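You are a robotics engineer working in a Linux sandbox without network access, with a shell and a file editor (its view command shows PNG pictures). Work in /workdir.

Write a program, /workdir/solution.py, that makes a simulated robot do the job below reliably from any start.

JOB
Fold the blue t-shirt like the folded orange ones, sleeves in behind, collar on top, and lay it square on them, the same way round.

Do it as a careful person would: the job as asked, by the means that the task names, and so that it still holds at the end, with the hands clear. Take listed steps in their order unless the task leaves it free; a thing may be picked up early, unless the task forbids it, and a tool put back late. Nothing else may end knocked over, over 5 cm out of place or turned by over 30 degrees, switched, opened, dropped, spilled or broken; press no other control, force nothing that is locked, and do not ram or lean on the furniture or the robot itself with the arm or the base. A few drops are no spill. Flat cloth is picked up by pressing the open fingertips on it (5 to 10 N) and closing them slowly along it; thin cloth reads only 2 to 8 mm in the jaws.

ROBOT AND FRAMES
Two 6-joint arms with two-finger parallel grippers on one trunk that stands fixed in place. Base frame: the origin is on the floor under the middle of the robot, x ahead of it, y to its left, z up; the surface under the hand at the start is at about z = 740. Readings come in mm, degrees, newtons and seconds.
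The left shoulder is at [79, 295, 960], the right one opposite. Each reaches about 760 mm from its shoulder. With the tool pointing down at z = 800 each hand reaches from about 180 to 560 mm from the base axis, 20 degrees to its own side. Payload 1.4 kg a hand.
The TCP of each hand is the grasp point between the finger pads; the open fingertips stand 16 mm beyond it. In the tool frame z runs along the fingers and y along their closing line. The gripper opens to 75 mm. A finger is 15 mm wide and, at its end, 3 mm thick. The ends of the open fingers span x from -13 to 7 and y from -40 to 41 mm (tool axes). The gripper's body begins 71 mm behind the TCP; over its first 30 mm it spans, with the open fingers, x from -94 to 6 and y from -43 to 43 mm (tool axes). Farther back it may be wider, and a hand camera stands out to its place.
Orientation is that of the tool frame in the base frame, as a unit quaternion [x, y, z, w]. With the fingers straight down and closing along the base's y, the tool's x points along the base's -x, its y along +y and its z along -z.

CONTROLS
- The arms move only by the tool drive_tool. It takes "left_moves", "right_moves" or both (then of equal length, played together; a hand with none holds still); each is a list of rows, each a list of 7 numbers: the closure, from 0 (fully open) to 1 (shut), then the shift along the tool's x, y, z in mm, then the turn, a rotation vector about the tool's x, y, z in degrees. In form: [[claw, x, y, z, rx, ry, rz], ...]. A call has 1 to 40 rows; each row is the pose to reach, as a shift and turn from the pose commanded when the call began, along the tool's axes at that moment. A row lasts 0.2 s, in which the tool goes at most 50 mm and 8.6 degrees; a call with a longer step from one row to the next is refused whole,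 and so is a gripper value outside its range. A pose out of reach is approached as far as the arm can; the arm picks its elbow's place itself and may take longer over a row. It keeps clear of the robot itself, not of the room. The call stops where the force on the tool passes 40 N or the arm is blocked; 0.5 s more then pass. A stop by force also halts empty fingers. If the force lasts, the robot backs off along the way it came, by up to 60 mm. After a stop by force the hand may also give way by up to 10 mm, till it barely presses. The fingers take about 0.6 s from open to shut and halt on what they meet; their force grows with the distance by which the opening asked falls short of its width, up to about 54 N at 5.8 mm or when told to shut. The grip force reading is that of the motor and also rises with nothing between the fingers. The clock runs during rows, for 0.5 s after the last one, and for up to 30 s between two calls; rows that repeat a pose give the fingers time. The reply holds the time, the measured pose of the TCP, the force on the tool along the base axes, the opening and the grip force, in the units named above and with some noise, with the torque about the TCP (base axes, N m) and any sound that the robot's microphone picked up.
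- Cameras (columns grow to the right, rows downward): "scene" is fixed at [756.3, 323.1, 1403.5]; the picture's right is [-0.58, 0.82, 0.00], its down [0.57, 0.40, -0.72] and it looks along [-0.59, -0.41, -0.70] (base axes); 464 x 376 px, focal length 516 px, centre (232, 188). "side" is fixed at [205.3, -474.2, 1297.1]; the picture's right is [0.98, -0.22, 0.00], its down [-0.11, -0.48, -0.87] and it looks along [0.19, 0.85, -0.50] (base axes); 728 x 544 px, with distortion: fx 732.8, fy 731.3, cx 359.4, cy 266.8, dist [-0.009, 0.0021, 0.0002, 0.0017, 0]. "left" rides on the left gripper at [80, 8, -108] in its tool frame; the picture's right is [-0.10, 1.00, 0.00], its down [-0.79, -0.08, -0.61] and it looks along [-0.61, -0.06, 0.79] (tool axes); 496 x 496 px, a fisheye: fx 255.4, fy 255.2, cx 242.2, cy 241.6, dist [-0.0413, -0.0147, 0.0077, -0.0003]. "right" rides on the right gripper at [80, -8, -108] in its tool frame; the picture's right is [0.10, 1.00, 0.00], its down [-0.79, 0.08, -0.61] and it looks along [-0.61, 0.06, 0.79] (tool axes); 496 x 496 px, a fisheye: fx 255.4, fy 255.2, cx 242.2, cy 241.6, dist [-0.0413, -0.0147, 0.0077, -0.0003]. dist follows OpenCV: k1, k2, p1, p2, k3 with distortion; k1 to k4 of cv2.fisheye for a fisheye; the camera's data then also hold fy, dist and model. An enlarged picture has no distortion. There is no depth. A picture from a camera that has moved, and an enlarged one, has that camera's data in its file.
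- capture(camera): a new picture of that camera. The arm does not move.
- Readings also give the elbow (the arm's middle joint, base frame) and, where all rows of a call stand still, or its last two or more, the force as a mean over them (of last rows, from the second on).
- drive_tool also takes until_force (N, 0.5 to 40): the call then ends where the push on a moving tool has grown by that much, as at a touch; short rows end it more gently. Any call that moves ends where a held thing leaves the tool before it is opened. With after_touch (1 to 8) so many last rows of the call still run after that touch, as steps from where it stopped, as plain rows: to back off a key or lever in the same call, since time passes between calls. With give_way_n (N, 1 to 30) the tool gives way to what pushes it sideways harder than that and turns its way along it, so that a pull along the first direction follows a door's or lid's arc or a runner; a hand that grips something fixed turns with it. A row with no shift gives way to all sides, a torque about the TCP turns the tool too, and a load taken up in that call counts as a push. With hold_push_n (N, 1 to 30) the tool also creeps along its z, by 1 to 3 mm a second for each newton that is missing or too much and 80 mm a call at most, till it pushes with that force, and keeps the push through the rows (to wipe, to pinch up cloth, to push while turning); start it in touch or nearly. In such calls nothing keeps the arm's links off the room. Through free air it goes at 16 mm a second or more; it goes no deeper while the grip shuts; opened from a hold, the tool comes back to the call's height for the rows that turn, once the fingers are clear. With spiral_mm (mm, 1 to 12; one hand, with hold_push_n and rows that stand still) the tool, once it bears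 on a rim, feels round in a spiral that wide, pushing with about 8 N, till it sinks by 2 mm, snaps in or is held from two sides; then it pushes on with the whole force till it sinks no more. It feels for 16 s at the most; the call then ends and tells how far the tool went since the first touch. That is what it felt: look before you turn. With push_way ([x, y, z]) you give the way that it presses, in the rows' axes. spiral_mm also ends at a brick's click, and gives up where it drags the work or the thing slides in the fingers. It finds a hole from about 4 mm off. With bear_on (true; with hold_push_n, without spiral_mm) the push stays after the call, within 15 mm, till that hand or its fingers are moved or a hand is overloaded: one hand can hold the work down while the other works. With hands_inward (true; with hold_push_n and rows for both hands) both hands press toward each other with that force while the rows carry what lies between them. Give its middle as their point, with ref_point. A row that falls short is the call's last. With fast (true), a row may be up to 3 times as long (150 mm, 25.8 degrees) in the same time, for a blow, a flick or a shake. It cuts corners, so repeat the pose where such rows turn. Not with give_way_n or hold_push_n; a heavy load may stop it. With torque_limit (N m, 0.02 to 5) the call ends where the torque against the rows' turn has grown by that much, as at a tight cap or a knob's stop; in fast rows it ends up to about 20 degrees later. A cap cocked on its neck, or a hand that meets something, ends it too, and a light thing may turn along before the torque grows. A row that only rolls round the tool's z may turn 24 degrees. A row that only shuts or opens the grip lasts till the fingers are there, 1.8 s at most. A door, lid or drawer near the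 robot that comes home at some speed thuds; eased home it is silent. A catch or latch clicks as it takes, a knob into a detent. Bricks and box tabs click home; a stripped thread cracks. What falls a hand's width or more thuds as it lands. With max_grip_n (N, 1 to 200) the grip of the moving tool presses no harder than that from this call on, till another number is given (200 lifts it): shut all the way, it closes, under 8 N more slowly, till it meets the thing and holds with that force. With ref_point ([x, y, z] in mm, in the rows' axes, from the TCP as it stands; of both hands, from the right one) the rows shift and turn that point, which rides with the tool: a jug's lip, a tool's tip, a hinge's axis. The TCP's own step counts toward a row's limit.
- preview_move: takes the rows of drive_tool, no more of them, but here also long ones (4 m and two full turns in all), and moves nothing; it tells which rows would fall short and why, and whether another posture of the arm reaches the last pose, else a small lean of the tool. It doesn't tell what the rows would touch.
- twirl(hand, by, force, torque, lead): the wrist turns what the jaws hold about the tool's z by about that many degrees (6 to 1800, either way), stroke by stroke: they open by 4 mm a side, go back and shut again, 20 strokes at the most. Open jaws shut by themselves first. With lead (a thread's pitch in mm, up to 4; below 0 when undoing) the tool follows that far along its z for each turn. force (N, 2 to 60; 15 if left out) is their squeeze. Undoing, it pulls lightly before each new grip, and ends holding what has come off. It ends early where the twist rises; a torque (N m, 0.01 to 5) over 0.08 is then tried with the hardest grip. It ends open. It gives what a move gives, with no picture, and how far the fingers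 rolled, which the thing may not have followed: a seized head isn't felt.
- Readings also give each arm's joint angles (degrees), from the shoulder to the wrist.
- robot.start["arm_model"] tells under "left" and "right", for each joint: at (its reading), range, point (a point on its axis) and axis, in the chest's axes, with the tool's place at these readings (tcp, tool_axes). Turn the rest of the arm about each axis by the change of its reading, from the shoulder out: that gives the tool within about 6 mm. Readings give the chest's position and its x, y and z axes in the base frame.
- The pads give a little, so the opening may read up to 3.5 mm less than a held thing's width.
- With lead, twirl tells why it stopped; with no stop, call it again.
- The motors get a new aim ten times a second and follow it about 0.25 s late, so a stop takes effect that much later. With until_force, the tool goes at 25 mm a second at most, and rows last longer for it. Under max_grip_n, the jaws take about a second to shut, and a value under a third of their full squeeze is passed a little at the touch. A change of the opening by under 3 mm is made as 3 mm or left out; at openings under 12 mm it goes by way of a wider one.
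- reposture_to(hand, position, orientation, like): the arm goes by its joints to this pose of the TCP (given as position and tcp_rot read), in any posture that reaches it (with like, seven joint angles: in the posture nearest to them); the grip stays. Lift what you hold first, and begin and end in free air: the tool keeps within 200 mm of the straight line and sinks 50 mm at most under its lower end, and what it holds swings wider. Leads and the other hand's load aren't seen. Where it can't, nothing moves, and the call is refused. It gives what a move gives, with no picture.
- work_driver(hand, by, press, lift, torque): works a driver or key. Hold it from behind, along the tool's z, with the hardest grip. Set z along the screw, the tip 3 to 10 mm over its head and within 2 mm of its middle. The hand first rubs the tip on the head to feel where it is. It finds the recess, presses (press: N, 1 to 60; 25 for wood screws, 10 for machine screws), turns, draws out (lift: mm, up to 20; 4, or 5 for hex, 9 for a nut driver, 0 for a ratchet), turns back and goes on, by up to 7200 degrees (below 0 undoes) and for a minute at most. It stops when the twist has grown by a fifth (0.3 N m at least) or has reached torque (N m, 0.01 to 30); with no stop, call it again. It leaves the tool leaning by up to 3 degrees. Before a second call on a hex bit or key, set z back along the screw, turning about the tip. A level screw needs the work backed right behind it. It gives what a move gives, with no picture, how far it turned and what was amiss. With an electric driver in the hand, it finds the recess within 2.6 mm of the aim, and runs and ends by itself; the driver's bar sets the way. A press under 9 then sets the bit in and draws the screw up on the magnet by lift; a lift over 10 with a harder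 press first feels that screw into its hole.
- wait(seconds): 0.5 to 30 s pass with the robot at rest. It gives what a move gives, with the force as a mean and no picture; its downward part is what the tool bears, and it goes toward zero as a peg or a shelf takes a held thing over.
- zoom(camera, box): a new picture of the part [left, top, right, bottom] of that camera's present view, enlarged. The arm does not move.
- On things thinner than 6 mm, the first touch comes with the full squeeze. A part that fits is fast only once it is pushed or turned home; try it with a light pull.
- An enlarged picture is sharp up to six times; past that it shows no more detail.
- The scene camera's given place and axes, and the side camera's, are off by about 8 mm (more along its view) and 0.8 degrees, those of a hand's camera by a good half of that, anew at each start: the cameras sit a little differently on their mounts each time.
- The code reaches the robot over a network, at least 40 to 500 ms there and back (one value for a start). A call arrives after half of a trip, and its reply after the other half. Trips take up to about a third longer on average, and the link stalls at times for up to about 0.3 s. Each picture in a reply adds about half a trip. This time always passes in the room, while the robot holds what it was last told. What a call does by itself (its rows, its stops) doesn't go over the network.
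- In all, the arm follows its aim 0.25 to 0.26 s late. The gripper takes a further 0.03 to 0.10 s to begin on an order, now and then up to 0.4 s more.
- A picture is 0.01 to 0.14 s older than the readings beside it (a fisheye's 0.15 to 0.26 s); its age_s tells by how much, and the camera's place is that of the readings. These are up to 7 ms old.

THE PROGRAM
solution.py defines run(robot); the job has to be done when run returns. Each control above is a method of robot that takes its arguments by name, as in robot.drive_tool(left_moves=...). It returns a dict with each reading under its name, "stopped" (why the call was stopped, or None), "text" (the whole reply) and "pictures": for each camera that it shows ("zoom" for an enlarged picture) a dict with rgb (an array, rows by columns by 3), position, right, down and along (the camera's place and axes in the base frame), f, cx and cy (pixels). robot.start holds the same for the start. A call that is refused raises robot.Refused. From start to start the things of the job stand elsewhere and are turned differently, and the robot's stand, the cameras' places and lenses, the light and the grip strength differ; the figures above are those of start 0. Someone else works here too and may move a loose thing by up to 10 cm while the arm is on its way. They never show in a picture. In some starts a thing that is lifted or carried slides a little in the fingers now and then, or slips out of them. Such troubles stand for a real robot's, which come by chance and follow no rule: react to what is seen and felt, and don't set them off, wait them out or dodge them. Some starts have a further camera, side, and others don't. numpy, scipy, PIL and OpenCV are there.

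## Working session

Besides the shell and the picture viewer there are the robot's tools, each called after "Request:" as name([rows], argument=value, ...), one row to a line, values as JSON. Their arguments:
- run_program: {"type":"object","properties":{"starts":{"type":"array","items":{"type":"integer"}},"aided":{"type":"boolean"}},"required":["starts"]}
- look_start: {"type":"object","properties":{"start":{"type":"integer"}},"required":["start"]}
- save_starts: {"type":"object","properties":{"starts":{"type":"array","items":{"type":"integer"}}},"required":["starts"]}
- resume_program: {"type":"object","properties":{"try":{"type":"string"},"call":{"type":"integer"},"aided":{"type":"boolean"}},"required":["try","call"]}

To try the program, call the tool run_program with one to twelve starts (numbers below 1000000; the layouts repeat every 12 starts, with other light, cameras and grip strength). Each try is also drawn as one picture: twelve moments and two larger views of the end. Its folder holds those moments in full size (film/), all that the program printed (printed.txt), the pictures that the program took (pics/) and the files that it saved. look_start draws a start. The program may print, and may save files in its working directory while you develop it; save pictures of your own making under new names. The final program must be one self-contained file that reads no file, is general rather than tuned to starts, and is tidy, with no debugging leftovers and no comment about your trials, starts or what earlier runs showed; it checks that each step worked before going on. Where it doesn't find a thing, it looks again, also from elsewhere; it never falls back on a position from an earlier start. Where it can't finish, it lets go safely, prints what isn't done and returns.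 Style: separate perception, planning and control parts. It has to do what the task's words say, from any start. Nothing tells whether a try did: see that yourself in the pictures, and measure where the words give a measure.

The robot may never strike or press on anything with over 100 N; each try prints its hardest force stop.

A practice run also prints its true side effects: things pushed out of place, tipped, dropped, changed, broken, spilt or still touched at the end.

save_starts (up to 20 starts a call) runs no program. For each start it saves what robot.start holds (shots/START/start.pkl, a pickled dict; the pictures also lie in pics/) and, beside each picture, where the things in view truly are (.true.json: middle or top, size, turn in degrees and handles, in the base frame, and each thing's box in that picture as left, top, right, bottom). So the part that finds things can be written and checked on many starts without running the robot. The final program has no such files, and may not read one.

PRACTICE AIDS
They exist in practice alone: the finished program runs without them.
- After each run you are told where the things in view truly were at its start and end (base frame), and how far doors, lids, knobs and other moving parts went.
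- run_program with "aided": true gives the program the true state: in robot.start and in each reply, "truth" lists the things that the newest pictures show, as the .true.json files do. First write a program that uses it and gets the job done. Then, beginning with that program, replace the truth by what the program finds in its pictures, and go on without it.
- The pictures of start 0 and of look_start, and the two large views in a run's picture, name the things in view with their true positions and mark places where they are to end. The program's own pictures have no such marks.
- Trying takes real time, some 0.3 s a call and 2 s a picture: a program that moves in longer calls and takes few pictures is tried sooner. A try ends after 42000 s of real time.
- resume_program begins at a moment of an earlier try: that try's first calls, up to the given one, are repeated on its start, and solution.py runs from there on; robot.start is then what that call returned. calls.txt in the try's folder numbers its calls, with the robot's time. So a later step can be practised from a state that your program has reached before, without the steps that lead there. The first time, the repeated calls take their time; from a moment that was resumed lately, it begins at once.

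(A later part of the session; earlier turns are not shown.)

```bash
cd /workdir; cat src/d_plan.py src/e_legs.py
```

```text
# ======================================================================================
# Planning: where the arms can be, and routes for both of them
# ======================================================================================

SHELF_LOW, SHELF_HIGH = np.array([-200.0, -437.0, 600.0]), np.array([163.0, 437.0, 862.0])
MAST, MAST_RADIUS, UPPER_ARM_RADIUS = np.array([-40.0, 0.0]), 27.0, 48.0
# Balls that wrap an arm: the link that carries each, its place from that link's end, and its radius.
BALLS = np.array([[1, 0, 0, 0, 51], [2, -200, 0, -8, 34], [2, -155, -10, -3, 32], [2, -101, -5, 4, 27],
                  [2, -51, -11, -1, 27], [2, 12, -10, -3, 42], [3, 2, 3, -7, 38], [3, 64, 5, -1, 42],
                  [4, -10, 42, -76, 20], [4, -10, -51, -68, 16], [4, -88, 35, -84, 12], [4, -88, -52, -78, 12],
                  [4, -40, 0, -121, 30], [4, 33, 0, -123, 12], [4, 83, 8, -130, 18],
                  [4, -2, 35, -15, 12], [4, -7, -34, -18, 14]], float)
ABOVE_FINGERS = slice(0, -2)
BERTH = BALLS[:, 4] + np.r_[18, 8, 8, 8, 8, np.zeros(len(BALLS) - 5)]  # elbow and forearm need more from the other arm
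PINCH_FORCE = 7.0


class Unreachable(Failure):
    """The arms cannot go where a plan wants them."""


def arm_balls(hand, q):
    points, axes = arm_chain(hand, q)
    links, places = BALLS[:, 0].astype(int), BALLS[:, 1:4] * [1, SIDE[hand], 1]
    return points[..., links, :] + (axes[..., links, :, :] @ places[..., None])[..., 0]


def body_gap(hand, balls):
    """How far an arm keeps from the shelf that carries it, from the mast and from its own upper arm."""
    shelf = norm(np.maximum(np.maximum(SHELF_LOW - balls, balls - SHELF_HIGH), 0))
    gaps = np.minimum(shelf, norm(balls[..., :2] - MAST) - MAST_RADIUS)
    out, way = balls - shoulder(hand), balls[..., :1, :] - shoulder(hand)
    share = np.clip((out * way).sum(-1) / (way * way).sum(-1), -0.4, 1)
    own = np.where(BALLS[:, 0] > 2, norm(out - share[..., None] * way) - UPPER_ARM_RADIUS, np.inf)
    return (np.minimum(gaps, own) - BALLS[:, 4]).min(-1)


def arms_gap(left, right):
    squares = ((left ** 2).sum(-1)[..., :, None] + (right ** 2).sum(-1)[..., None, :]
               - 2 * left @ np.swapaxes(right, -1, -2))
    return (np.sqrt(np.maximum(squares, 0)) - BERTH[:, None] - BERTH).min((-1, -2))


def lean_share(height):
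    """How much of a slope may go into leaning: none for a pinch, little near the table."""
    return np.clip(height / 120, 0.3, 1.0) if height else 0.0


def sloping(hand, points, yaws, slopes, share):
    """Poses whose fingers slope away from the shoulder."""
    off = np.radians(outward(hand, points) - yaws)
    tilts = slopes * (np.cos(off) if share else 1.0)
    return np.stack(np.broadcast_arrays(*np.moveaxis(points, -1, 0), yaws, tilts, share * slopes * np.sin(off)), -1)


@dataclass
class Stance:
    """Poses of a hand at one place, with what each costs and the balls round the arm as it touches and as it presses."""
    poses: np.ndarray
    costs: np.ndarray
    balls: np.ndarray


class Space:
    """Tells how much room the arms have: in their joints, from the robot, the table and the pile."""

    def __init__(self, calibration):
        self.calibration = calibration
        self.pile = None

    def room(self, hand, poses, push=0.0):
        """Margins of one arm, scaled so that 0 is just enough and 5 is ample, and the balls round it."""
        joints = joints_for(hand, poses)
        readings = joints - self.calibration.errors[hand][:6]
        if push:
            joints = readings = readings + yielding(hand, joints, push)
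        balls = arm_balls(hand, (joints + readings) / 2)
        below = balls[..., 2] - TABLE_Z + 8 * push
        if self.pile:
            below = np.minimum(below, np.maximum(below - PILE_HEIGHT, self.pile.outside(balls)))
        gaps = [(body_gap(hand, arm_balls(hand, readings)) - 4) / 2,
                ((below - BALLS[:, 4])[..., ABOVE_FINGERS].min(-1) - 4) / 2]
        return np.concatenate([joint_margins(readings) - 2, np.stack(gaps, -1)], -1), balls

    def margins(self, poses):
        """All margins for poses of both hands, which stand side by side in the last axis but one."""
        (left, left_balls), (right, right_balls) = (self.room(hand, poses[..., i, :]) for i, hand in enumerate(HANDS))
        return np.concatenate([left, right, (arms_gap(left_balls, right_balls)[..., None] - 6) / 2.5], -1)

    def ground(self, place):
        return PILE_HEIGHT if self.pile and self.pile.outside(place) < 5 else 0.0

    def settle(self, hand, place, height, yaw, least_tilt=-90.0):
        """The pose at this place and yaw that slopes just enough to leave the arm room."""
        slopes = np.arange(0.0, 86.0, 5.0)
        poses = sloping(hand, at_height(place, height), natural_yaw(hand, place, yaw), slopes, lean_share(height))
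        poses[:, TILT] = np.maximum(poses[:, TILT], least_tilt)
        return poses[np.argmax(np.minimum(self.room(hand, poses)[0].min(-1), 9) - slopes / 30)]

    def stance(self, hand, place, closing, play, wish=None, slide=(0.0, 0.0)):
        """The ways to pinch at `place`, closing within `play` of `closing`; a yaw near `wish` costs less."""
        senses, turns, tilts = (a.ravel() for a in np.meshgrid([-90, 90], np.linspace(-play, play, 2 * (play // 10) + 1),
                                                               np.arange(0, 46, 5.0)))
        ground = self.ground(place)
        poses = sloping(hand, at_height(place, ground), natural_yaw(hand, place, closing + senses + turns), 0, 0)
        poses[:, TILT] = tilts
        (free, balls), (pressed, pressed_balls) = self.room(hand, poses), self.room(hand, poses, PINCH_FORCE)
        least = np.minimum(free, pressed).min(-1)
        if any(slide):
            least = np.minimum(least, self.room(hand, poses - np.r_[slide, 0, 0, 0, 0])[0].min(-1))
        if self.pile and not ground:
            least = np.minimum(least, (self.pile.outside(balls[:, -2:]).min(-1) - 14) / 2)
        costs = tilts / 45 + (turns / (play + 10)) ** 2 + np.maximum(6 - least, 0) / 4
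        if wish is not None:
            costs += np.maximum(abs(wrap(poses[:, YAW] - wish)) - play, 0) / 40
        good = np.nonzero(least > 1.5)[0]
        good = good[np.argsort(costs[good])[:30]]
        return Stance(poses[good], costs[good], np.stack([balls[good], pressed_balls[good]], 1))

    def together(self, places, closings, play, wishes=(None, None), slide=(0.0, 0.0)):
        """The cost and the poses of the best way for both hands to pinch at once; no poses if there is none."""
        left, right = (self.stance(*asked, play, wish, slide) for *asked, wish in zip(HANDS, places, closings, wishes))
        gaps = arms_gap(left.balls[:, None, :, None], right.balls[:, None]).min((-1, -2))
        costs = np.where(gaps > 7, left.costs[:, None] + right.costs + np.maximum(25 - gaps, 0) / 12, np.inf)
        if not np.isfinite(costs).any():
            return np.inf, None
        i, j = np.unravel_index(costs.argmin(), costs.shape)
        return costs[i, j], {"left": left.poses[i], "right": right.poses[j]}


@functools.lru_cache(None)
class Reach:
    """A table of the room that each arm has at one height, by place and yaw."""

    GRID, STEP = Grid((-210, -1020), (840, 1050), 30.0), 15.0

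    def __init__(self, calibration, height):
        space, self.tables = Space(calibration), {}
        slopes = (0.0, 15.0, 30.0, 45.0) if height < 100 else (40.0, 60.0, 80.0)
        yaws = np.arange(0.0, 360.0 + self.STEP, self.STEP)
        for hand in HANDS:
            near = abs(norm(self.GRID.points - shoulder(hand)[:2]) - 460) < 330
            points = at_height(self.GRID.points[near], height)[:, None]
            self.tables[hand] = table = np.full((*self.GRID.shape, len(yaws)), -30.0)
            for slope in slopes:
                poses = sloping(hand, points, yaws, slope, lean_share(height))
                table[near] = np.maximum(table[near], space.room(hand, poses, 0.0 if height else PINCH_FORCE)[0].min(-1))

    def cost(self, hand, places, *yaws):
        """Nothing where the arm has ample room at one of these yaws, and much where it has none."""
        cells = np.moveaxis(self.GRID.to_cells(np.atleast_2d(places)), -1, 0)[::-1]
        margin = np.max([ndimage.map_coordinates(self.tables[hand], np.broadcast_arrays(*cells, yaw % 360 / self.STEP),
                                                 order=1, mode="nearest") for yaw in yaws], 0)
        return np.maximum(6 - margin, 0) / 5 + 1.5 * np.clip(2.5 - margin, 0, 12)


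ROW_SECONDS, TURN_SPEED = 0.2, 100.0


def lifted(pose, by):
    return pose + [0, 0, by, 0, 0, 0]


def placed(pose, place, height):
    return np.r_[at_height(place, height), pose[3:]]


@dataclass
class Row:
    """Both hands' poses, openings and downward pushes at the end of one row of the drive."""
    poses: np.ndarray
    widths: np.ndarray
    pushes: np.ndarray


class Route:
    """A path of both hands, put together leg by leg; `rows` bends it to where the arms can be."""

    def __init__(self, space, start):
        self.space = space
        self.wish, self.slack, self.legs = [start.poses], [np.zeros((2, 6))], []
        self.widths, self.pushes = start.widths.copy(), np.zeros(2)

    def end(self, hand):
        return self.wish[-1][HANDS.index(hand)]

    def jaws(self, hands, width, push=0.0):
        """The opening and the push for the legs that follow."""
        for hand in hands:
            self.widths[HANDS.index(hand)], self.pushes[HANDS.index(hand)] = width, push

    def move(self, goals, speed=300.0, exact=False):
        """Straight to `goals`, in one row at least; the turn of the tools may give unless `exact`."""
        start = self.wish[-1]
        goal = np.array([goals.get(hand, self.end(hand)) for hand in HANDS])
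        count = int(max(norm(goal[:, :3] - start[:, :3]).max() / 40, abs(goal - start)[:, 3:].max() / 12)) + 1
        for poses in np.linspace(start, goal, count + 1)[1:]:
            self.wish.append(poses)
            self.slack.append(np.array([self._slack(pose, width, push > 0 or (exact and hand in goals))
                                        for hand, pose, width, push in zip(HANDS, poses, self.widths, self.pushes)]))
        self.legs.append((len(self.wish) - 1 - count, len(self.wish), speed, self.widths.copy(), self.pushes.copy()))

    def shift(self, hands, by, speed=300.0, exact=False):
        self.move({hand: self.end(hand) + np.r_[by, 0, 0, 0] for hand in hands}, speed, exact)

    def pause(self, rows):
        for _ in range(rows):
            self.legs.append((len(self.wish) - 1, len(self.wish), 1.0, self.widths.copy(), self.pushes.copy()))

    @staticmethod
    def _slack(pose, width, exact):
        """How far a pose may stray: a hand that holds cloth keeps its place, a low one its level."""
        if exact:
            return np.zeros(6)
        aloft = np.clip((pose[2] - TABLE_Z - 20) / 120, 0, 1)
        shift = 30.0 * max(aloft - 0.6, 0) / 0.4 if width > 0 else 0.0
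        return np.array([shift, shift, shift / 2, 6 + 9 * aloft, 8 + 14 * aloft, 0.5 + 20 * aloft])

    def _bend(self):
        """The poses nearest to the wished ones that leave the arms room, changing smoothly."""
        wish, slack = np.array(self.wish), np.array(self.slack)
        count = len(wish)
        steps = sparse.kron(sparse.diags([1.0, -1.0], [0, 1], (count - 1, count)), sparse.eye(12))
        steps = steps @ sparse.diags((slack / [8, 8, 8, 5, 5, 5]).ravel())
        keep = sparse.eye(12 * count) + steps.T @ steps
        probes = np.r_[np.zeros((1, 12)), 0.01 * np.eye(12)].reshape(13, 1, 2, 6)
        x, best = np.zeros_like(wish), (-np.inf, wish)
        for attempt in range(24):
            margins = self.space.margins(wish + slack * (x + probes))
            least = margins[0][slack.any((1, 2))].min(initial=9.0)
            best = max(best, (least, wish + slack * x), key=lambda found: found[0])
            if least > 3.5 or (attempt > 9 and best[0] > 1.5):
                break
            wants = 1.5 * np.logaddexp(0, 5 - margins)
            slopes = np.moveaxis(wants[1:] - wants[0], 0, -1) / 0.01
            blocks = np.swapaxes(slopes, 1, 2) @ slopes
            curvature = keep + sparse.bsr_matrix((blocks, np.arange(count), np.arange(count + 1)))
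            step = spsolve(curvature.tocsc(), keep @ x.ravel() + (slopes * wants[0][..., None]).sum(1).ravel())
            x -= np.clip(step.reshape(x.shape), -0.8, 0.8) * (1.0 if attempt < 6 else 0.5)
        return best

    def possible(self):
        return self._bend()[0] > 0.5

    def rows(self):
        least, poses = self._bend()
        if least < 0:
            raise Unreachable("the arms have no room for this move")
        rows = []
        for first, end, speed, widths, pushes in self.legs:
            leg = poses[first:end]
            steps = np.diff(leg, axis=0)
            seconds = np.maximum(norm(steps[..., :3]) / speed, norm(steps[..., 3:]) / TURN_SPEED).max(-1, initial=1e-6)
            clock = np.r_[0.0, np.cumsum(seconds)]
            for moment in np.linspace(0, clock[-1], int(clock[-1] / ROW_SECONDS) + 2)[1:]:
                pose = [np.interp(moment, clock, track) for track in leg.reshape(-1, 12).T]
                rows.append(Row(np.reshape(pose, (2, 6)), widths, pushes))
        return rows


# ======================================================================================
# Planning: the legs of looking, pinching, carrying and letting go
# ======================================================================================

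QUICK, BRISK, GENTLE, CREEP = 470.0, 235.0, 120.0, 47.0  # mm per second
WIDE, NARROW = 75.0, 55.0  # openings for pinching a corner and a fold
GRIP = NARROW / 2  # cloth that a pinch takes up on either side
FOLDED_LENGTH = 241.0
HALF_HANG = FOLDED_LENGTH - GRIP
CLOSE_GAP = 250.0  # hands nearer to each other than this slope apart
SWEEP = [(25, -15, 80, 85, 90, 0), (5, -10, 85, 80, 70, 35), (10, 30, 60, 72, 90, -35), (-10, 15, 95, 55, 110, 0),
         (-60, -14, 85, 85, 90, -15), (35, 5, 85, 78, 100, 20)]  # joint angles from which to see the whole table


def survey_pose(hand, target):
    """High up and tipped so that the hand's camera has a clear view of the table toward `target`."""
    turn = min(-SIDE[hand] * outward(hand, target), 34.0)
    return pose_at(hand, np.array([turn, -16.0, 85.0, 85.0, 90.0, 0.0]))


def parked(hand):
    """Out of the other arm's way."""
    return survey_pose(hand, shoulder(hand)[:2] + heading(15 * SIDE[hand]))


def overlook_pose(space, hand, target):
    """The pose from which the hand's camera sees all round `target` clear of the fingers, and most steeply."""
    way = outward(hand, target)
    radii, heights, tilts = (a.ravel() for a in np.meshgrid(np.arange(150, 620, 25), np.arange(180, 470, 40),
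                                                            np.arange(0, 61, 10)))
    poses = sloping(hand, at_height(shoulder(hand)[:2] + radii[:, None] * heading(way), heights), way, tilts, 0)
    (seat, lens), axes = space.calibration.mounts[hand], axes_of(poses)
    lenses = (poses[:, :3] + axes @ seat)[:, None]
    rays = at_height(Rectangle(target, way, 350, 350).corners(), PILE_HEIGHT) - lenses
    seen = rays @ axes @ lens
    down = np.degrees(np.arctan2(seen[..., 1], seen[..., 2]))
    at_shelf = lenses + rays * (SHELF_HIGH[2] - lenses[..., 2:]) / rays[..., 2:]
    behind_shelf = np.minimum(SHELF_HIGH - at_shelf, at_shelf - SHELF_LOW)[..., :2].min(-1)
    costs = (np.maximum(abs(down + 28) - 20, 0).max(1) + 10 * unit(rays.mean(1))[:, 2]
             + np.maximum(behind_shelf, 0).max(1) / 4 + np.maximum(6 - space.room(hand, poses)[0].min(-1), 0) ** 2)
    return poses[costs.argmin()]


@dataclass
class Span:
    """The line between the hands, or many such: its middle, the way it faces, its length and the hands' yaws on it."""
    middle: np.ndarray
    angle: float
    gap: float
    yaws: tuple = (0.0, 0.0)
    limit: float = 105.0  # how far a hand's yaw follows the line, from the way its arm points
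    floor: float = 0.0  # the height of what lies under it

    @classmethod
    def between(cls, left, right):
        return cls((left + right) / 2, bearing(left - right) - 90, norm(left - right))

    @classmethod
    def held_by(cls, poses):
        span = cls.between(*(poses[hand][:2] for hand in HANDS))
        return replace(span, yaws=tuple(poses[hand][YAW] - span.angle for hand in HANDS))

    def place(self, hand, ahead=0.0):
        out = heading(self.angle)
        return self.middle + ahead * out + SIDE[hand] * self.gap / 2 * left_of(out)

    def moved(self, ahead=0.0, wider=0.0):
        return replace(self, middle=self.middle + ahead * heading(self.angle), gap=self.gap + wider)

    def pick(self, index):
        return replace(self, middle=self.middle[index], angle=self.angle[index])

    def poses(self, space, height):
        return {hand: space.settle(hand, self.place(hand), self.floor + height,
                                   natural_yaw(hand, self.place(hand), self.angle + yaw, self.limit),
                                   20.0 if self.gap < CLOSE_GAP and SIDE[hand] * wrap(yaw) < 0 else -90.0)
                for hand, yaw in zip(HANDS, self.yaws)}


def withdrawn(hand, pose, rise):
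    """Higher by `rise`, and nearer to the shoulder if the arm is stretched."""
    out = pose[:2] - shoulder(hand)[:2]
    return pose + np.r_[-unit(out) * np.clip(norm(out) - 480, 0, rise), rise, 0, 0, 0]


def add_touch(route, poses, width, hover=100.0):
    """Down onto the cloth with open jaws, and press."""
    route.jaws(poses, width)
    route.move({hand: lifted(pose, hover) for hand, pose in poses.items()}, QUICK)
    route.move({hand: lifted(pose, 30) for hand, pose in poses.items()}, BRISK)
    route.move(poses, CREEP, exact=True)
    for share in (0.5, 1.0):
        route.jaws(poses, width, share * PINCH_FORCE)
        route.pause(1)


def add_pinch(route, poses, width, slide=(0.0, 0.0)):
    """Press and shut, sliding by `slide` to end at the poses. A hand that reaches over the other comes down first."""
    slide = np.r_[slide, 0, 0, 0, 0]
    starts = {hand: pose - slide for hand, pose in poses.items()}
    if len(poses) > 1 and arms_gap(*(route.space.room(hand, starts[hand])[1] for hand in HANDS)) < 45:
        near, far = sorted(HANDS, key=lambda hand: poses[hand][0])
        aside = starts[near] + [-10, 120 * SIDE[near], 0, 0, 0, 0]
        route.jaws(HANDS, width)
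        route.move({near: lifted(aside, 130), far: lifted(starts[far], 150)}, QUICK)
        route.move({near: lifted(aside, 60), far: lifted(starts[far], 100)}, BRISK)
        add_touch(route, {far: starts[far]}, width)
        add_touch(route, {near: starts[near]}, width, 45.0)
    else:
        add_touch(route, starts, width)
    for step in range(5):
        route.jaws(poses, width * (1 - step / 4), PINCH_FORCE + 0.5 * (step % 2))
        route.move({hand: pose + slide * min(step + 1, 4) / 4 for hand, pose in starts.items()}, exact=True)
    route.pause(1)
    route.jaws(poses, 0.0)


def add_carry(route, span, height, speed):
    """Lift what both hands have pinched and bring it to `span`, turning it on the way."""
    route.shift(HANDS, [0, 0, 80], BRISK)
    first, last = {hand: route.end(hand) for hand in HANDS}, span.poses(route.space, height)
    start, low = Span.held_by(first), first["left"][2] - TABLE_Z
    for share in np.linspace(0, 1, 6)[1:]:
        now = Span(start.middle + share * (span.middle - start.middle),
                   start.angle + share * wrap(span.angle - start.angle), start.gap + min(3 * share, 1) * (span.gap - start.gap))
        poses = {hand: route.space.settle(hand, now.place(hand), low + (height - low) * min(1.5 * share, 1),
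                                          first[hand][YAW] + share * (last[hand][YAW] - first[hand][YAW]))
                 for hand in HANDS}
        for hand, pose in poses.items():
            pose[TILT] += max(first[hand][TILT] - pose[TILT], 0) * (1 - share ** 2)
        route.move(poses, speed)


def add_shakes(route, span, height, count=2):
    here = span.poses(route.space, height)
    for ahead in (55, -55) * count:
        route.move({hand: placed(here[hand], span.place(hand, ahead), height) for hand in HANDS}, 600.0)


def add_lay(route, span, travel, hang, rest):
    """Let the hanging cloth's end touch down `travel` ahead of `span`, draw it out from there and let go."""
    way = np.sign(travel)
    route.move(span.moved(travel).poses(route.space, hang + 40), 1.5 * BRISK)
    route.pause(2)
    for ahead, height, speed in ((travel, hang, 200), (travel - 80 * way, hang - 50, 200), (55 * way, 50, 215), (0, rest, GENTLE)):
        route.move(span.moved(ahead).poses(route.space, height), speed)
    add_release(route, HANDS, -way * heading(span.angle))


def add_tuck(route, span, way):
    """Raise the pinched fold toward the body, which lies `way` of it, till the wing hangs; then lay it on the wing."""
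    for ahead, height, speed in ((23, 75, BRISK), (73, 140, BRISK), (148, 170, BRISK), (148, 170, 0), (148, 130, BRISK),
                                 (48, 48, 190), (-2, 10, GENTLE)):
        if speed:
            route.move(span.moved(way * ahead, 12).poses(route.space, height), speed)
        else:
            route.pause(2)
    add_release(route, HANDS, -way * heading(span.angle))


def add_halving(route, lay):
    """Lift the strip by its middle and lay it down doubled."""
    add_carry(route, lay.span.moved(lay.travel), HALF_HANG + 40, BRISK)
    add_lay(route, lay.span, lay.travel, HALF_HANG, 15)


def add_stacking(route, held, lay, hang):
    """Lift the folded shirt by its collar end, and lay it on the pile, its fold first."""
    for ahead, height in ((-10, 55), (-50, 140), (-100, hang + PILE_HEIGHT + 25)):
        route.move(held.moved(ahead).poses(route.space, height), BRISK)
    add_lay(route, lay.span, lay.travel, hang, 20)


def backed(pose):
    """The pose of a shoving hand before it meets the pile."""
    return pose + np.concatenate([32 * heading(pose[..., YAW]), 0 * pose[..., 2:]], -1)


def add_shove(route, hand, poses):
    """Both open fingers skim the table, push the pile's lowest shirt through the poses and draw back."""
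    route.move({hand: backed(poses[0])}, CREEP, exact=True)
    for pose in poses:
        route.move({hand: pose}, GENTLE, exact=True)
    route.pause(2)
    route.move({hand: lifted(backed(poses[-1]), 10)}, GENTLE, exact=True)
    route.shift([hand], [0, 0, 80], BRISK)
    route.move({hand: withdrawn(hand, route.end(hand), 60)}, BRISK)


def add_tow(route, hand, stops):
    """Draw the pinched edge through `stops`, each a place, a height and the way in which the edge then leads."""
    yaw = route.end(hand)[YAW] - stops[0][2]
    for place, height, way in stops[1:]:
        route.move({hand: route.space.settle(hand, place, height, natural_yaw(hand, place, yaw + way, 105))}, 140.0)
    add_release(route, [hand], heading(stops[-1][2]))


def add_release(route, hands, away, width=40.0, sweep=35.0):
    """Open so that the inner finger stays put, and stroke the held edge down with it."""
    for opening, slide in ((0.0, width / 4), (width / 2, width / 4), (width, 0.0)):
        route.jaws(hands, opening)
        route.shift(hands, np.r_[slide * away, 0])
    route.shift(hands, np.r_[sweep * away, 0], 2 * CREEP)
    route.shift(hands, [0, 0, 30], BRISK)
    route.move({hand: withdrawn(hand, route.end(hand), 60) for hand in hands}, 1.5 * BRISK)


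def add_lowering(route, hand, lay):
    """One hand, alone with the hanging shirt, draws it down onto the table."""
    route.jaws([OTHER[hand]], OPENING)
    route.move({OTHER[hand]: parked(OTHER[hand])}, QUICK)
    span = replace(lay.span, gap=150.0)
    for share, height, speed in ((0.6, 480, BRISK), (0.8, 420, BRISK), (0.2, 60, BRISK), (0.1, 25, GENTLE)):
        place = span.place(hand, share * lay.travel)
        route.move({hand: route.space.settle(hand, place, height, natural_yaw(hand, place, route.end(hand)[YAW], 45))}, speed)
    route.jaws([hand], OPENING)
    route.pause(2)
```

```bash
cd /workdir; cat src/g_control.py src/c_survey.py src/c_tshirt.py; cat dev/trial.py
```

```text
# ======================================================================================
# Control: the arms and their cameras
# ======================================================================================

MAX_ROWS, MAX_CALL_TURN, PLAIN_SHIFT, PLAIN_TURN = 40, 160.0, 49.5, 8.5


class Stopped(Failure):
    """A move did not run to its end."""


class Arms:
    """Plays rows of true poses on the robot, and takes pictures with the hands' cameras."""

    def __init__(self, robot, calibration):
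        self.robot, self.calibration = robot, calibration
        self.space = Space(calibration)
        self.reply = robot.start
        self.aims = [self._read_frame(hand) for hand in HANDS]
        self.take_bearings()

    def _read_frame(self, hand):
        return (np.array(self.reply[hand + "_position"], float),
                Rotation.from_quat(self.reply[hand + "_tcp_rot"]).as_matrix())

    def _read_joints(self, hand):
        return np.delete(np.array(self.reply[hand + "_joint angles"], float), 2)

    def pose(self, hand):
        return self.calibration.true_pose(hand, self._read_joints(hand))

    def opening(self, hand):
        return self.reply[hand + "_grip_width"]

    def holds_cloth(self, hand):
        return 1.2 < self.opening(hand) < 16

    def take_bearings(self):
        """Go on from where the hands truly are."""
        widths = np.array([min(self.opening(hand), OPENING) for hand in HANDS])
        self.row = Row(np.array([self.pose(hand) for hand in HANDS]), widths * (widths > 16), np.zeros(2))

    def picture(self, hand, box=None):
        if box is None:
            data = self.robot.capture(camera=hand)["pictures"][hand]
        else:
            data = self.robot.zoom(camera=hand, box=box)["pictures"]["zoom"]
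        return self.calibration.locate(Picture(hand, data, self._read_joints(hand)))

    @contextlib.contextmanager
    def route(self):
        """A route from where the hands are, to be filled with legs; it is played as the block ends."""
        route = Route(self.space, self.row)
        yield route
        self.play(route.rows())

    def open_jaws(self):
        self.reply = self.robot.drive_tool(left_moves=[[0.0] * 7] * 3, right_moves=[[0.0] * 7] * 3)
        self.take_bearings()

    def _aims(self, row):
        """The TCP frames to command so that the soft arms truly stand and push as the row says."""
        aims = []
        for hand, pose, push in zip(HANDS, row.poses, row.pushes):
            joints = joints_for(hand, pose)
            tip, axes = tool_frame(hand, self.calibration.readings_for(hand, joints) + yielding(hand, joints, push))
            aims.append((tip - FINGERTIP * axes[:, 2], axes))
        return aims

    def play(self, rows):
        while rows:
            moves, aims, fast = ([], []), self.aims, False
            for row in rows[:MAX_ROWS]:
                ahead = self._aims(row)
                turns = [turn_between(old[1], new[1]) for old, new in zip(self.aims, ahead)]
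                if norm(np.array(turns)).max() > MAX_CALL_TURN:
                    break
                for i, (place, axes) in enumerate(ahead):
                    origin, frame = self.aims[i]
                    fast |= norm(place - aims[i][0]) > PLAIN_SHIFT or norm(turn_between(aims[i][1], axes)) > PLAIN_TURN
                    moves[i].append(np.r_[1 - row.widths[i] / OPENING, frame.T @ (place - origin), turns[i]].tolist())
                aims = ahead
            self._drive(moves, bool(fast), aims, rows[len(moves[0]) - 1])
            rows = rows[len(moves[0]):]

    def _drive(self, moves, fast, aims, last):
        preview = self.robot.preview_move(left_moves=moves[0], right_moves=moves[1])["text"]
        if "fall short" in preview:
            raise Unreachable(preview)
        self.reply = self.robot.drive_tool(left_moves=moves[0], right_moves=moves[1], fast=fast)
        self.aims, self.row = aims, last
        if self.reply["stopped"] or "out of reach" in self.reply["text"]:
            self.aims = [self._read_frame(hand) for hand in HANDS]
            self.take_bearings()
            raise Stopped(self.reply["stopped"] or "a hand fell short")


# ======================================================================================
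# Perception: garments seen from above
# ======================================================================================

CELL = 2.5
PILE_HEIGHT = 41.0
# Heights above the table between which a garment's edge is widest.
FLAT, FOLDED, PILED, STACKED = (5.0,), (6.0, 14.0), (12.0, 32.0), (PILE_HEIGHT + 6.0, PILE_HEIGHT + 14.0)


def resample(loop, step):
    """Points at even steps along a closed outline."""
    loop = np.vstack([loop, loop[:1]])
    length = np.r_[0.0, np.cumsum(norm(np.diff(loop, axis=0)))]
    places = np.linspace(0, length[-1], max(int(length[-1] / step), 8), endpoint=False)
    return np.stack([np.interp(places, length, loop[:, k]) for k in range(2)], 1)


def polygon_area(loop):
    return 0.5 * (left_of(loop) * np.roll(loop, -1, 0)).sum()


class Shape:
    """A patch on a grid that tells how far any point lies outside it; negative inside."""

    def __init__(self, grid, mask):
        self.grid = grid
        self.distance = grid.cell * np.where(mask, 0.5 - ndimage.distance_transform_edt(mask),
                                             ndimage.distance_transform_edt(~mask) - 0.5)

    def outside(self, points):
        cells = self.grid.to_cells(np.reshape(points, (-1, 2)))
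        found = ndimage.map_coordinates(self.distance, cells.T[::-1], order=1, mode="nearest")
        return found.reshape(np.shape(points)[:-1])

    def stretch(self, point, way):
        """From where to where the line through `point` runs over the patch; nothing if it misses."""
        steps = np.arange(-650.0, 650.0)
        inside = steps[self.outside(point + steps[:, None] * way) < 0]
        return inside[[0, -1]] if len(inside) else np.zeros(2)


@dataclass
class Corner:
    """A place where the cloth's outline juts out."""
    tip: np.ndarray
    inward: np.ndarray
    sharpness: float


class Survey:
    """What several pictures together show of the garment of one colour."""

    def __init__(self, pictures, table, colour, heights):
        corners = table.corners()
        self.grid = grid = Grid(np.maximum(corners.min(0) - 60, [-250, -1100]),
                                np.minimum(corners.max(0) + 60, [1100, 1100]), CELL)
        covered, bare, yellow = np.zeros((3, *grid.shape))
        for picture in pictures:
            cloth = colour(picture)
            printed = picture.print_on(cloth)
            cloth = shrink(grow(picture.to_blurred_edge(cloth) | shrink(printed, 1), 2), 2)
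            hidden = grow(shrink((picture.robot() | picture.white()) & ~cloth, 2), 4)
            for height in heights:
                pixels = grid.pixels(picture, TABLE_Z + height)
                covered += sample(cloth, pixels) > 0.5
                bare += sample(~cloth & ~hidden, pixels) > 0.5
            yellow += sample(printed, pixels) > 0.5
        mask = (covered > 0) & (bare == 0) & (table.outside(grid.points) < (50 if heights == FLAT else 0))
        self._describe(ndimage.binary_fill_holes(largest_patch(grow(shrink(mask, 1), 1))), yellow > 0)
        self.cut_off = (grow(self.mask, 2) & (covered + bare == 0)).sum() > 20

    def _describe(self, mask, yellow):
        self.mask, printed = mask, mask & yellow
        self.area, self.print_area = mask.sum() * CELL ** 2, printed.sum() * CELL ** 2
        self.print_centre = self.grid.points[printed].mean(0) if printed.any() else None
        self.found = self.area > 8000
        if self.found:
            outline = self.grid.to_world(outer_contour(mask))
            outline = resample(ndimage.gaussian_filter1d(outline, 1.0, axis=0, mode="wrap"), 4.0)
            self.outline = outline if polygon_area(outline) > 0 else outline[::-1]
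            self.centre = self.grid.points[mask].mean(0)
            self.shape = Shape(self.grid, mask)

    @property
    def face_up(self):
        return self.print_area > 2500

    def corners(self, span=10):
        ahead = unit(np.roll(self.outline, -span, 0) - self.outline)
        behind = unit(self.outline - np.roll(self.outline, span, 0))
        turn = np.degrees(np.arctan2((left_of(behind) * ahead).sum(1), (behind * ahead).sum(1)))
        peaks = (turn > 30) & (turn == ndimage.maximum_filter1d(turn, 2 * span - 3, mode="wrap"))
        return [Corner(self.outline[i], unit(ahead[i] - behind[i]), turn[i]) for i in np.nonzero(peaks)[0]]

    def box(self, up):
        """The rectangle that follows the outline most closely, its length running toward `up`."""
        rough = Rectangle.around(self.outline).facing(up)
        x = least_squares(lambda x: Rectangle(x[:2], *x[2:]).outside(self.outline),
                          np.r_[rough.centre, rough.angle, rough.length - 5, rough.width - 5],
                          loss="soft_l1", f_scale=3.0).x
        return Rectangle(x[:2], *x[2:])

    def frame(self, up):
        """That rectangle, drawn out to the tips of the collar."""
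        box = self.box(up)
        low, high = -box.length / 2, box.local(self.outline)[:, 0].max()
        return Rectangle(box.point((low + high) / 2, 0), box.angle, high - low, box.width)


# The shirt spread out, in its own axes: u runs across it, v from the hem to the collar.
HEM_CORNER, ARMPIT, CUFF, SLEEVE_TIP = (171.0, 0.0), (171.0, 278.0), (207.0, 288.0), (257.0, 363.0)
SHOULDER, COLLAR_SIDE, NAPE, PRINT = (163.0, 424.0), (52.0, 467.0), (30.0, 455.0), (0.0, 305.0)
HALF_SHIRT = np.array([HEM_CORNER, ARMPIT, CUFF, SLEEVE_TIP, SHOULDER, COLLAR_SIDE, NAPE])
SHIRT = np.vstack([HALF_SHIRT, HALF_SHIRT[::-1] * [-1, 1]])
SHIRT_MIDDLE = np.array([0.0, 240.0])


def filled(grid, *polygons):
    image = np.zeros(grid.shape, np.uint8)
    for polygon in polygons:
        cv2.fillPoly(image, [np.round(grid.to_cells(polygon) * 16).astype(np.int32)], 1, shift=4)
    return image > 0


@dataclass
class Spread:
    """The shirt lying flat, its middle at `origin` and its collar toward `angle`."""
    origin: np.ndarray
    angle: float
    score: float = 0.0

    @property
    def up(self):
        return heading(self.angle)

    @property
    def across(self):
        return -left_of(self.up)

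    def on_table(self, own):
        return self.origin + (np.asarray(own, float) - SHIRT_MIDDLE) @ np.array([self.across, self.up])

    def own(self, points):
        return SHIRT_MIDDLE + (points - self.origin) @ np.array([self.across, self.up]).T


SHIRT_GRID = Grid((-600, -400), (600, 900), CELL)


def fit_spread(survey):
    """The flat shirt that covers the cloth and shares the most of its outline."""
    shirt = Shape(SHIRT_GRID, filled(SHIRT_GRID, SHIRT))
    rim, outline = resample(SHIRT, 10.0), survey.outline[::3]
    field, stamp = Grid(survey.centre - 560, survey.centre + 560, 8.0), Grid((-340, -340), (348, 348), 8.0)
    distance = survey.shape.outside(field.points)
    near, edge = np.exp(-(distance / 12) ** 2).astype(np.float32), (abs(distance) < 4).astype(np.float32)
    guesses = []
    for angle in range(0, 360, 5):
        beyond = shirt.outside(Spread(np.zeros(2), angle).own(stamp.points))
        gain = cv2.matchTemplate(near, (abs(beyond) < 4).astype(np.float32), cv2.TM_CCORR)
        loss = cv2.matchTemplate(edge, np.clip(beyond / 20 - 0.5, 0, 1.5).astype(np.float32), cv2.TM_CCORR)
        _, score, _, cell = cv2.minMaxLoc(gain - loss)
        guesses.append(Spread(field.to_world(cell) + 340, angle, score))
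    scores = np.array([guess.score for guess in guesses])
    peaks = [g for g, top in zip(guesses, ndimage.maximum_filter1d(scores, 5, mode="wrap")) if g.score == top]

    def misses(x):
        spread = Spread(x[:2], x[2])
        return survey.shape.outside(spread.on_table(rim)), np.maximum(shirt.outside(spread.own(outline)), 0)

    fits = []
    for guess in sorted(peaks, key=lambda guess: -guess.score)[:6]:
        x = least_squares(lambda x: np.concatenate(misses(x)), np.r_[guess.origin, guess.angle], loss="arctan",
                          f_scale=9.0, x_scale=[4, 4, 1], max_nfev=20).x
        off_rim, uncovered = misses(x)
        spread = Spread(x[:2], x[2], 10.0 * np.exp(-(off_rim / 8) ** 2).sum()
                        - 12.0 * np.clip(uncovered / 20 - 0.5, 0, 1.5).sum())
        if survey.print_area > 2000:
            spread.score -= 6.0 * np.clip(norm(spread.on_table(PRINT) - survey.print_centre) - 25, 0, 80)
        fits.append(spread)
    return max(fits, key=lambda spread: spread.score)


def top_edge(u):
    return np.interp(abs(u), *np.array([NAPE, COLLAR_SIDE, SHOULDER, SLEEVE_TIP]).T)


class Lie:
    """How the shirt lies: the flat shirt that fits it best, and where the cloth falls short of that."""

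    def __init__(self, survey):
        self.survey, self.spread = survey, fit_spread(survey)
        self.known = self.spread.score > 400

    def miss(self, own):
        """How far these points of the flat shirt lie outside the cloth."""
        return self.survey.shape.outside(self.spread.on_table(own))

    def line(self, hem, top):
        """Where the line from u = `hem` on the hem to u = `top` on the top edge truly ends, and how far off."""
        ends = self.spread.on_table([(hem, 0.0), (top, top_edge(top))])
        way = unit(ends[1] - ends[0])
        found = ends[0] + self.survey.shape.stretch(ends[0], way)[:, None] * way
        return found, norm(found - ends)

    def wing(self, side):
        """The share of the sleeve and flank on this side that lies spread out."""
        wing = SHIRT_GRID.points[filled(SHIRT_GRID, SHIRT) & (side * SHIRT_GRID.points[..., 0] > 115)]
        return np.mean(self.miss(wing[::7]) < 5)

    def panel_flaw(self, low, high):
        """By how much the hem or the top edge is out of place between u = `low` and u = `high`."""
        u = np.linspace(low, high, 25)
        return max(np.percentile(abs(self.miss(np.c_[u, v])), 90) for v in (0 * u, top_edge(u)))
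"""dev wrapper: runs the job with logs, drawings and saved states"""
from dbg import *
import sol
from sol import *
from kit import mine
def mosaic(pictures,centre,z,half=380,cell=1.5):
    g=Grid(centre-half,centre+half,cell);best=np.full(g.shape,-1e9);im=np.zeros((*g.shape,3),np.float32)
    for p in pictures:
        px=g.pixels(p,z);ok=sample(~grow(shrink(p.robot(),2),4),px)>.9
        w=np.where(ok,-norm(g.points-p.position[:2])*(1 if p.fisheye is not None else .3),-1e8);u=w>best;im[u]=sample(p.rgb,px)[u];best[u]=w[u]
    im=np.clip(im*1.25,0,255).astype(np.uint8)[...,::-1].transpose(1,0,2)[::-1,::-1].copy()
    return im,lambda P:np.round(g.shape[0]-1-g.to_cells(np.asarray(P)[...,:2])[...,::-1]).astype(np.int32)
def slim(p): return dict(hand=p.hand,joints=p.joints,rgb=p.rgb,cx=p.centre[0],cy=p.centre[1],f=p.focal[0],fy=p.focal[1],dist=p.fisheye,model='fisheye' if p.fisheye is not None else '',position=p.position,axes=p.axes)
def fat(d):
    p=Picture(d['hand'],d,d['joints']);p.position,p.axes=d['position'],d['axes'];return p
def f0(x): return np.round(x).astype(int).tolist()
def rect(r): return f'c{f0(r.centre)} a{r.angle:.1f} L{r.length:.0f} W{r.width:.0f}'
class View:
    "the newest top view, drawn on as plans are made"
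    im=None
    @classmethod
    def save(c):
        if c.im is not None: cv2.imwrite(c.name,c.im)
    @classmethod
    def poly(c,P,col=(0,0,255),closed=True):
        if c.im is not None: cv2.polylines(c.im,[c.T(P)],closed,col,1);c.save()
    @classmethod
    def mark(c,p,t='',col=(0,255,0)):
        if c.im is not None: q=tuple(c.T(p).tolist());cv2.circle(c.im,q,3,col,-1);cv2.putText(c.im,t,(q[0]+5,q[1]-3),0,.45,col,1);c.save()
    @classmethod
    def text(c,t):
        if c.im is not None: c.line+=16;cv2.putText(c.im,t,(4,c.line),0,.5,(0,0,0),3);cv2.putText(c.im,t,(4,c.line),0,.5,(255,255,255),1);c.save()
_Survey=sol.Survey
class Survey(_Survey):
    def __init__(s,pictures,*a): super().__init__(pictures,*a);s.pictures=pictures
sol.Survey=Survey
def wrapfn(owner,name,after):
    old=getattr(owner,name)
    def new(*a,**k): t=time.time();r=old(*a,**k);after(r,*a,**k);return r
    setattr(owner,name,new)
def said(*a): log('>>',*a)
def _lie(r,s,survey):
    said('lie score',round(s.spread.score),'origin',f0(s.spread.origin),'angle',round(s.spread.angle),'wings',round(s.wing(1),2),round(s.wing(-1),2),'face',survey.face_up);View.poly(s.spread.on_table(SHIRT));View.text(f'fit {s.spread.score:.0f}')
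wrapfn(sol.Lie,'__init__',_lie)
def _spreading(r,s,lie,holds,start):
    h,poses,lay,col=r;said('HOLD',h.kind,round(h.cost,1),'rank',[id(x) for x in holds].index(id(h)),'gap',round(norm(h.spots[0]-h.spots[1])),'slack',h.slack,'lay',f0(lay.span.middle),lay.span.angle,round(lay.travel),round(lay.cost,1),col,'| first',[(x.kind,round(float(x.cost),1)) for x in holds[:5]]);View.text(f'{h.kind} {h.cost:.1f} {col or ""} {lay.travel:.0f}')
wrapfn(sol.Planner,'spreading',_spreading)
wrapfn(sol.Planner,'packet_lay',lambda r,*a:said('packet lay',f0(r.span.middle),r.span.angle,round(r.travel),round(r.cost,1),f0(r.span.yaws)))

wrapfn(_Survey,'box',lambda r,s,up:(said('box',rect(r),'ragged',round(r.outside(s.outline).max()),round(r.outside(s.outline).min())),View.poly(r.corners(),(0,255,255)),View.text(rect(r))))
class Trial(Job):
    def __init__(s,robot):
        super().__init__(robot);s.robot=robot;s.k=0;s.step='start'
    def survey(s,poses,colour,heights):
        S=super().survey(poses,colour,heights);s.k+=1;b=blue(s.robot.truth);tag=f'{s.k:02d}_{s.step}_{colour.__name__}'
        pickle.dump(dict(pictures=[slim(p) for p in S.pictures],table=s.calibration.table,heights=heights,truth=s.robot.truth,pile=s.space.pile,laid=s.laid,yaw=bearing(mine(s.calibration,[1,0,0])),call=s.robot.n),open(f'look_{tag}.pkl','wb'))
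        small=heights!=FLAT and s.step!='halve'
        View.im,View.T=mosaic(S.pictures,S.centre if S.found else np.array([450,0.]),TABLE_Z+heights[-1],*((200,.8) if small else (375,1.5)));View.name=f'top_{tag}.png';View.line=0;View.text(f's{start_no()} {tag}')
        if S.found: View.poly(S.outline,(255,255,255))
        if colour is Picture.blue:
            if s.space.pile: View.poly(s.space.pile.corners(),(0,128,255))
            if b and 'own_corners' in b:
                for p,n in zip(b['own_corners']+[b['neck']],['H0','H1','S0','S1','N']): View.mark(mine(s.calibration,p),n,(0,255,255))
        said('LOOK',tag,'area',int(S.area),'print',int(S.print_area),'cut',S.cut_off,'centre',f0(S.centre) if S.found else None,{k:v for k,v in (b or {}).items() if k in('lies_open','top_z')});return S
    def pinch(s,poses,*a):
        for h,p in poses.items(): View.mark(p,h[0].upper())
        try: super().pinch(poses,*a)
        finally: said('pinch',*[(h[0],f0(p[[0,1,3,4]]),'err',f0((s.arms.pose(h)-p)[:3]),s.arms.opening(h)) for h,p in poses.items()])
    def pull_taut(s,span,height): r=super().pull_taut(span,height);said('taut',round(span.gap),'->',round(r));return r
    def tow(s,t):
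        said('tow',t.hand,[(f0(p),round(h),round(float(w))) for p,h,w in t.stops]);View.poly(np.array([p for p,_,_ in t.stops]),(0,255,0),False);super().tow(t)
    def look_at_pile(s,*a): super().look_at_pile(*a);said('pile',rect(s.space.pile))
    def set_down(s): said('SET DOWN',traceback.format_exc(limit=-2));super().set_down()
    def store(s,name):
        d={k:v for k,v in s.__dict__.items() if k not in('arms','robot','planner','space','store')};d.update(aims=s.arms.aims,row=s.arms.row,pile=s.space.pile,next=name)
        pickle.dump(d,open(f'state_{s.robot.n:03d}_{name}.pkl','wb'))
def stepper(name):
    def step(s,*a):
        if not a: s.store(name)
        s.step=name;said('STEP',name,'call',s.robot.n,'t',s.arms.reply['time_s']);return getattr(Job,name)(s,*a)
    step.__name__=name;setattr(Trial,name,step)
for n in ('spread','tuck','halve','stack','inspect'): stepper(n)
class Timeout(BaseException): pass
def trial(robot,state=None,limit=7200,cls=None):
    robot=Spy(robot);job=(cls or Trial)(robot);sol.print=lambda *a:said('PRINT',*a);t0=time.time();store=job.store
    def timed(name):
        store(name)
        if time.time()-t0>limit and name=='spread': raise Timeout
    job.store=timed
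    try:
        if state:
            d=pickle.load(open(f'/workdir/runs/{state}.pkl','rb'));job.calibration=job.arms.calibration=job.space.calibration=d.pop('calibration')
            job.arms.aims,job.arms.row,job.space.pile,first=(d.pop(k) for k in('aims','row','pile','next'));job.__dict__.update(d);job.planner=Planner(job.space);robot.n=int(state.split('state_')[1][:3])
            job.go_on(getattr(job,first))
        else: job.do()
        said('DONE')
    except Timeout: said('TIMEOUT')
    except Exception: said('FAILED',traceback.format_exc())
    said('END',robot.truth);print(open('log.txt').read().count('STEP'),'steps',[l for l in open('log.txt') if l.startswith('>> ') and l[3:7] in('DONE','TIME','FAIL')])
```

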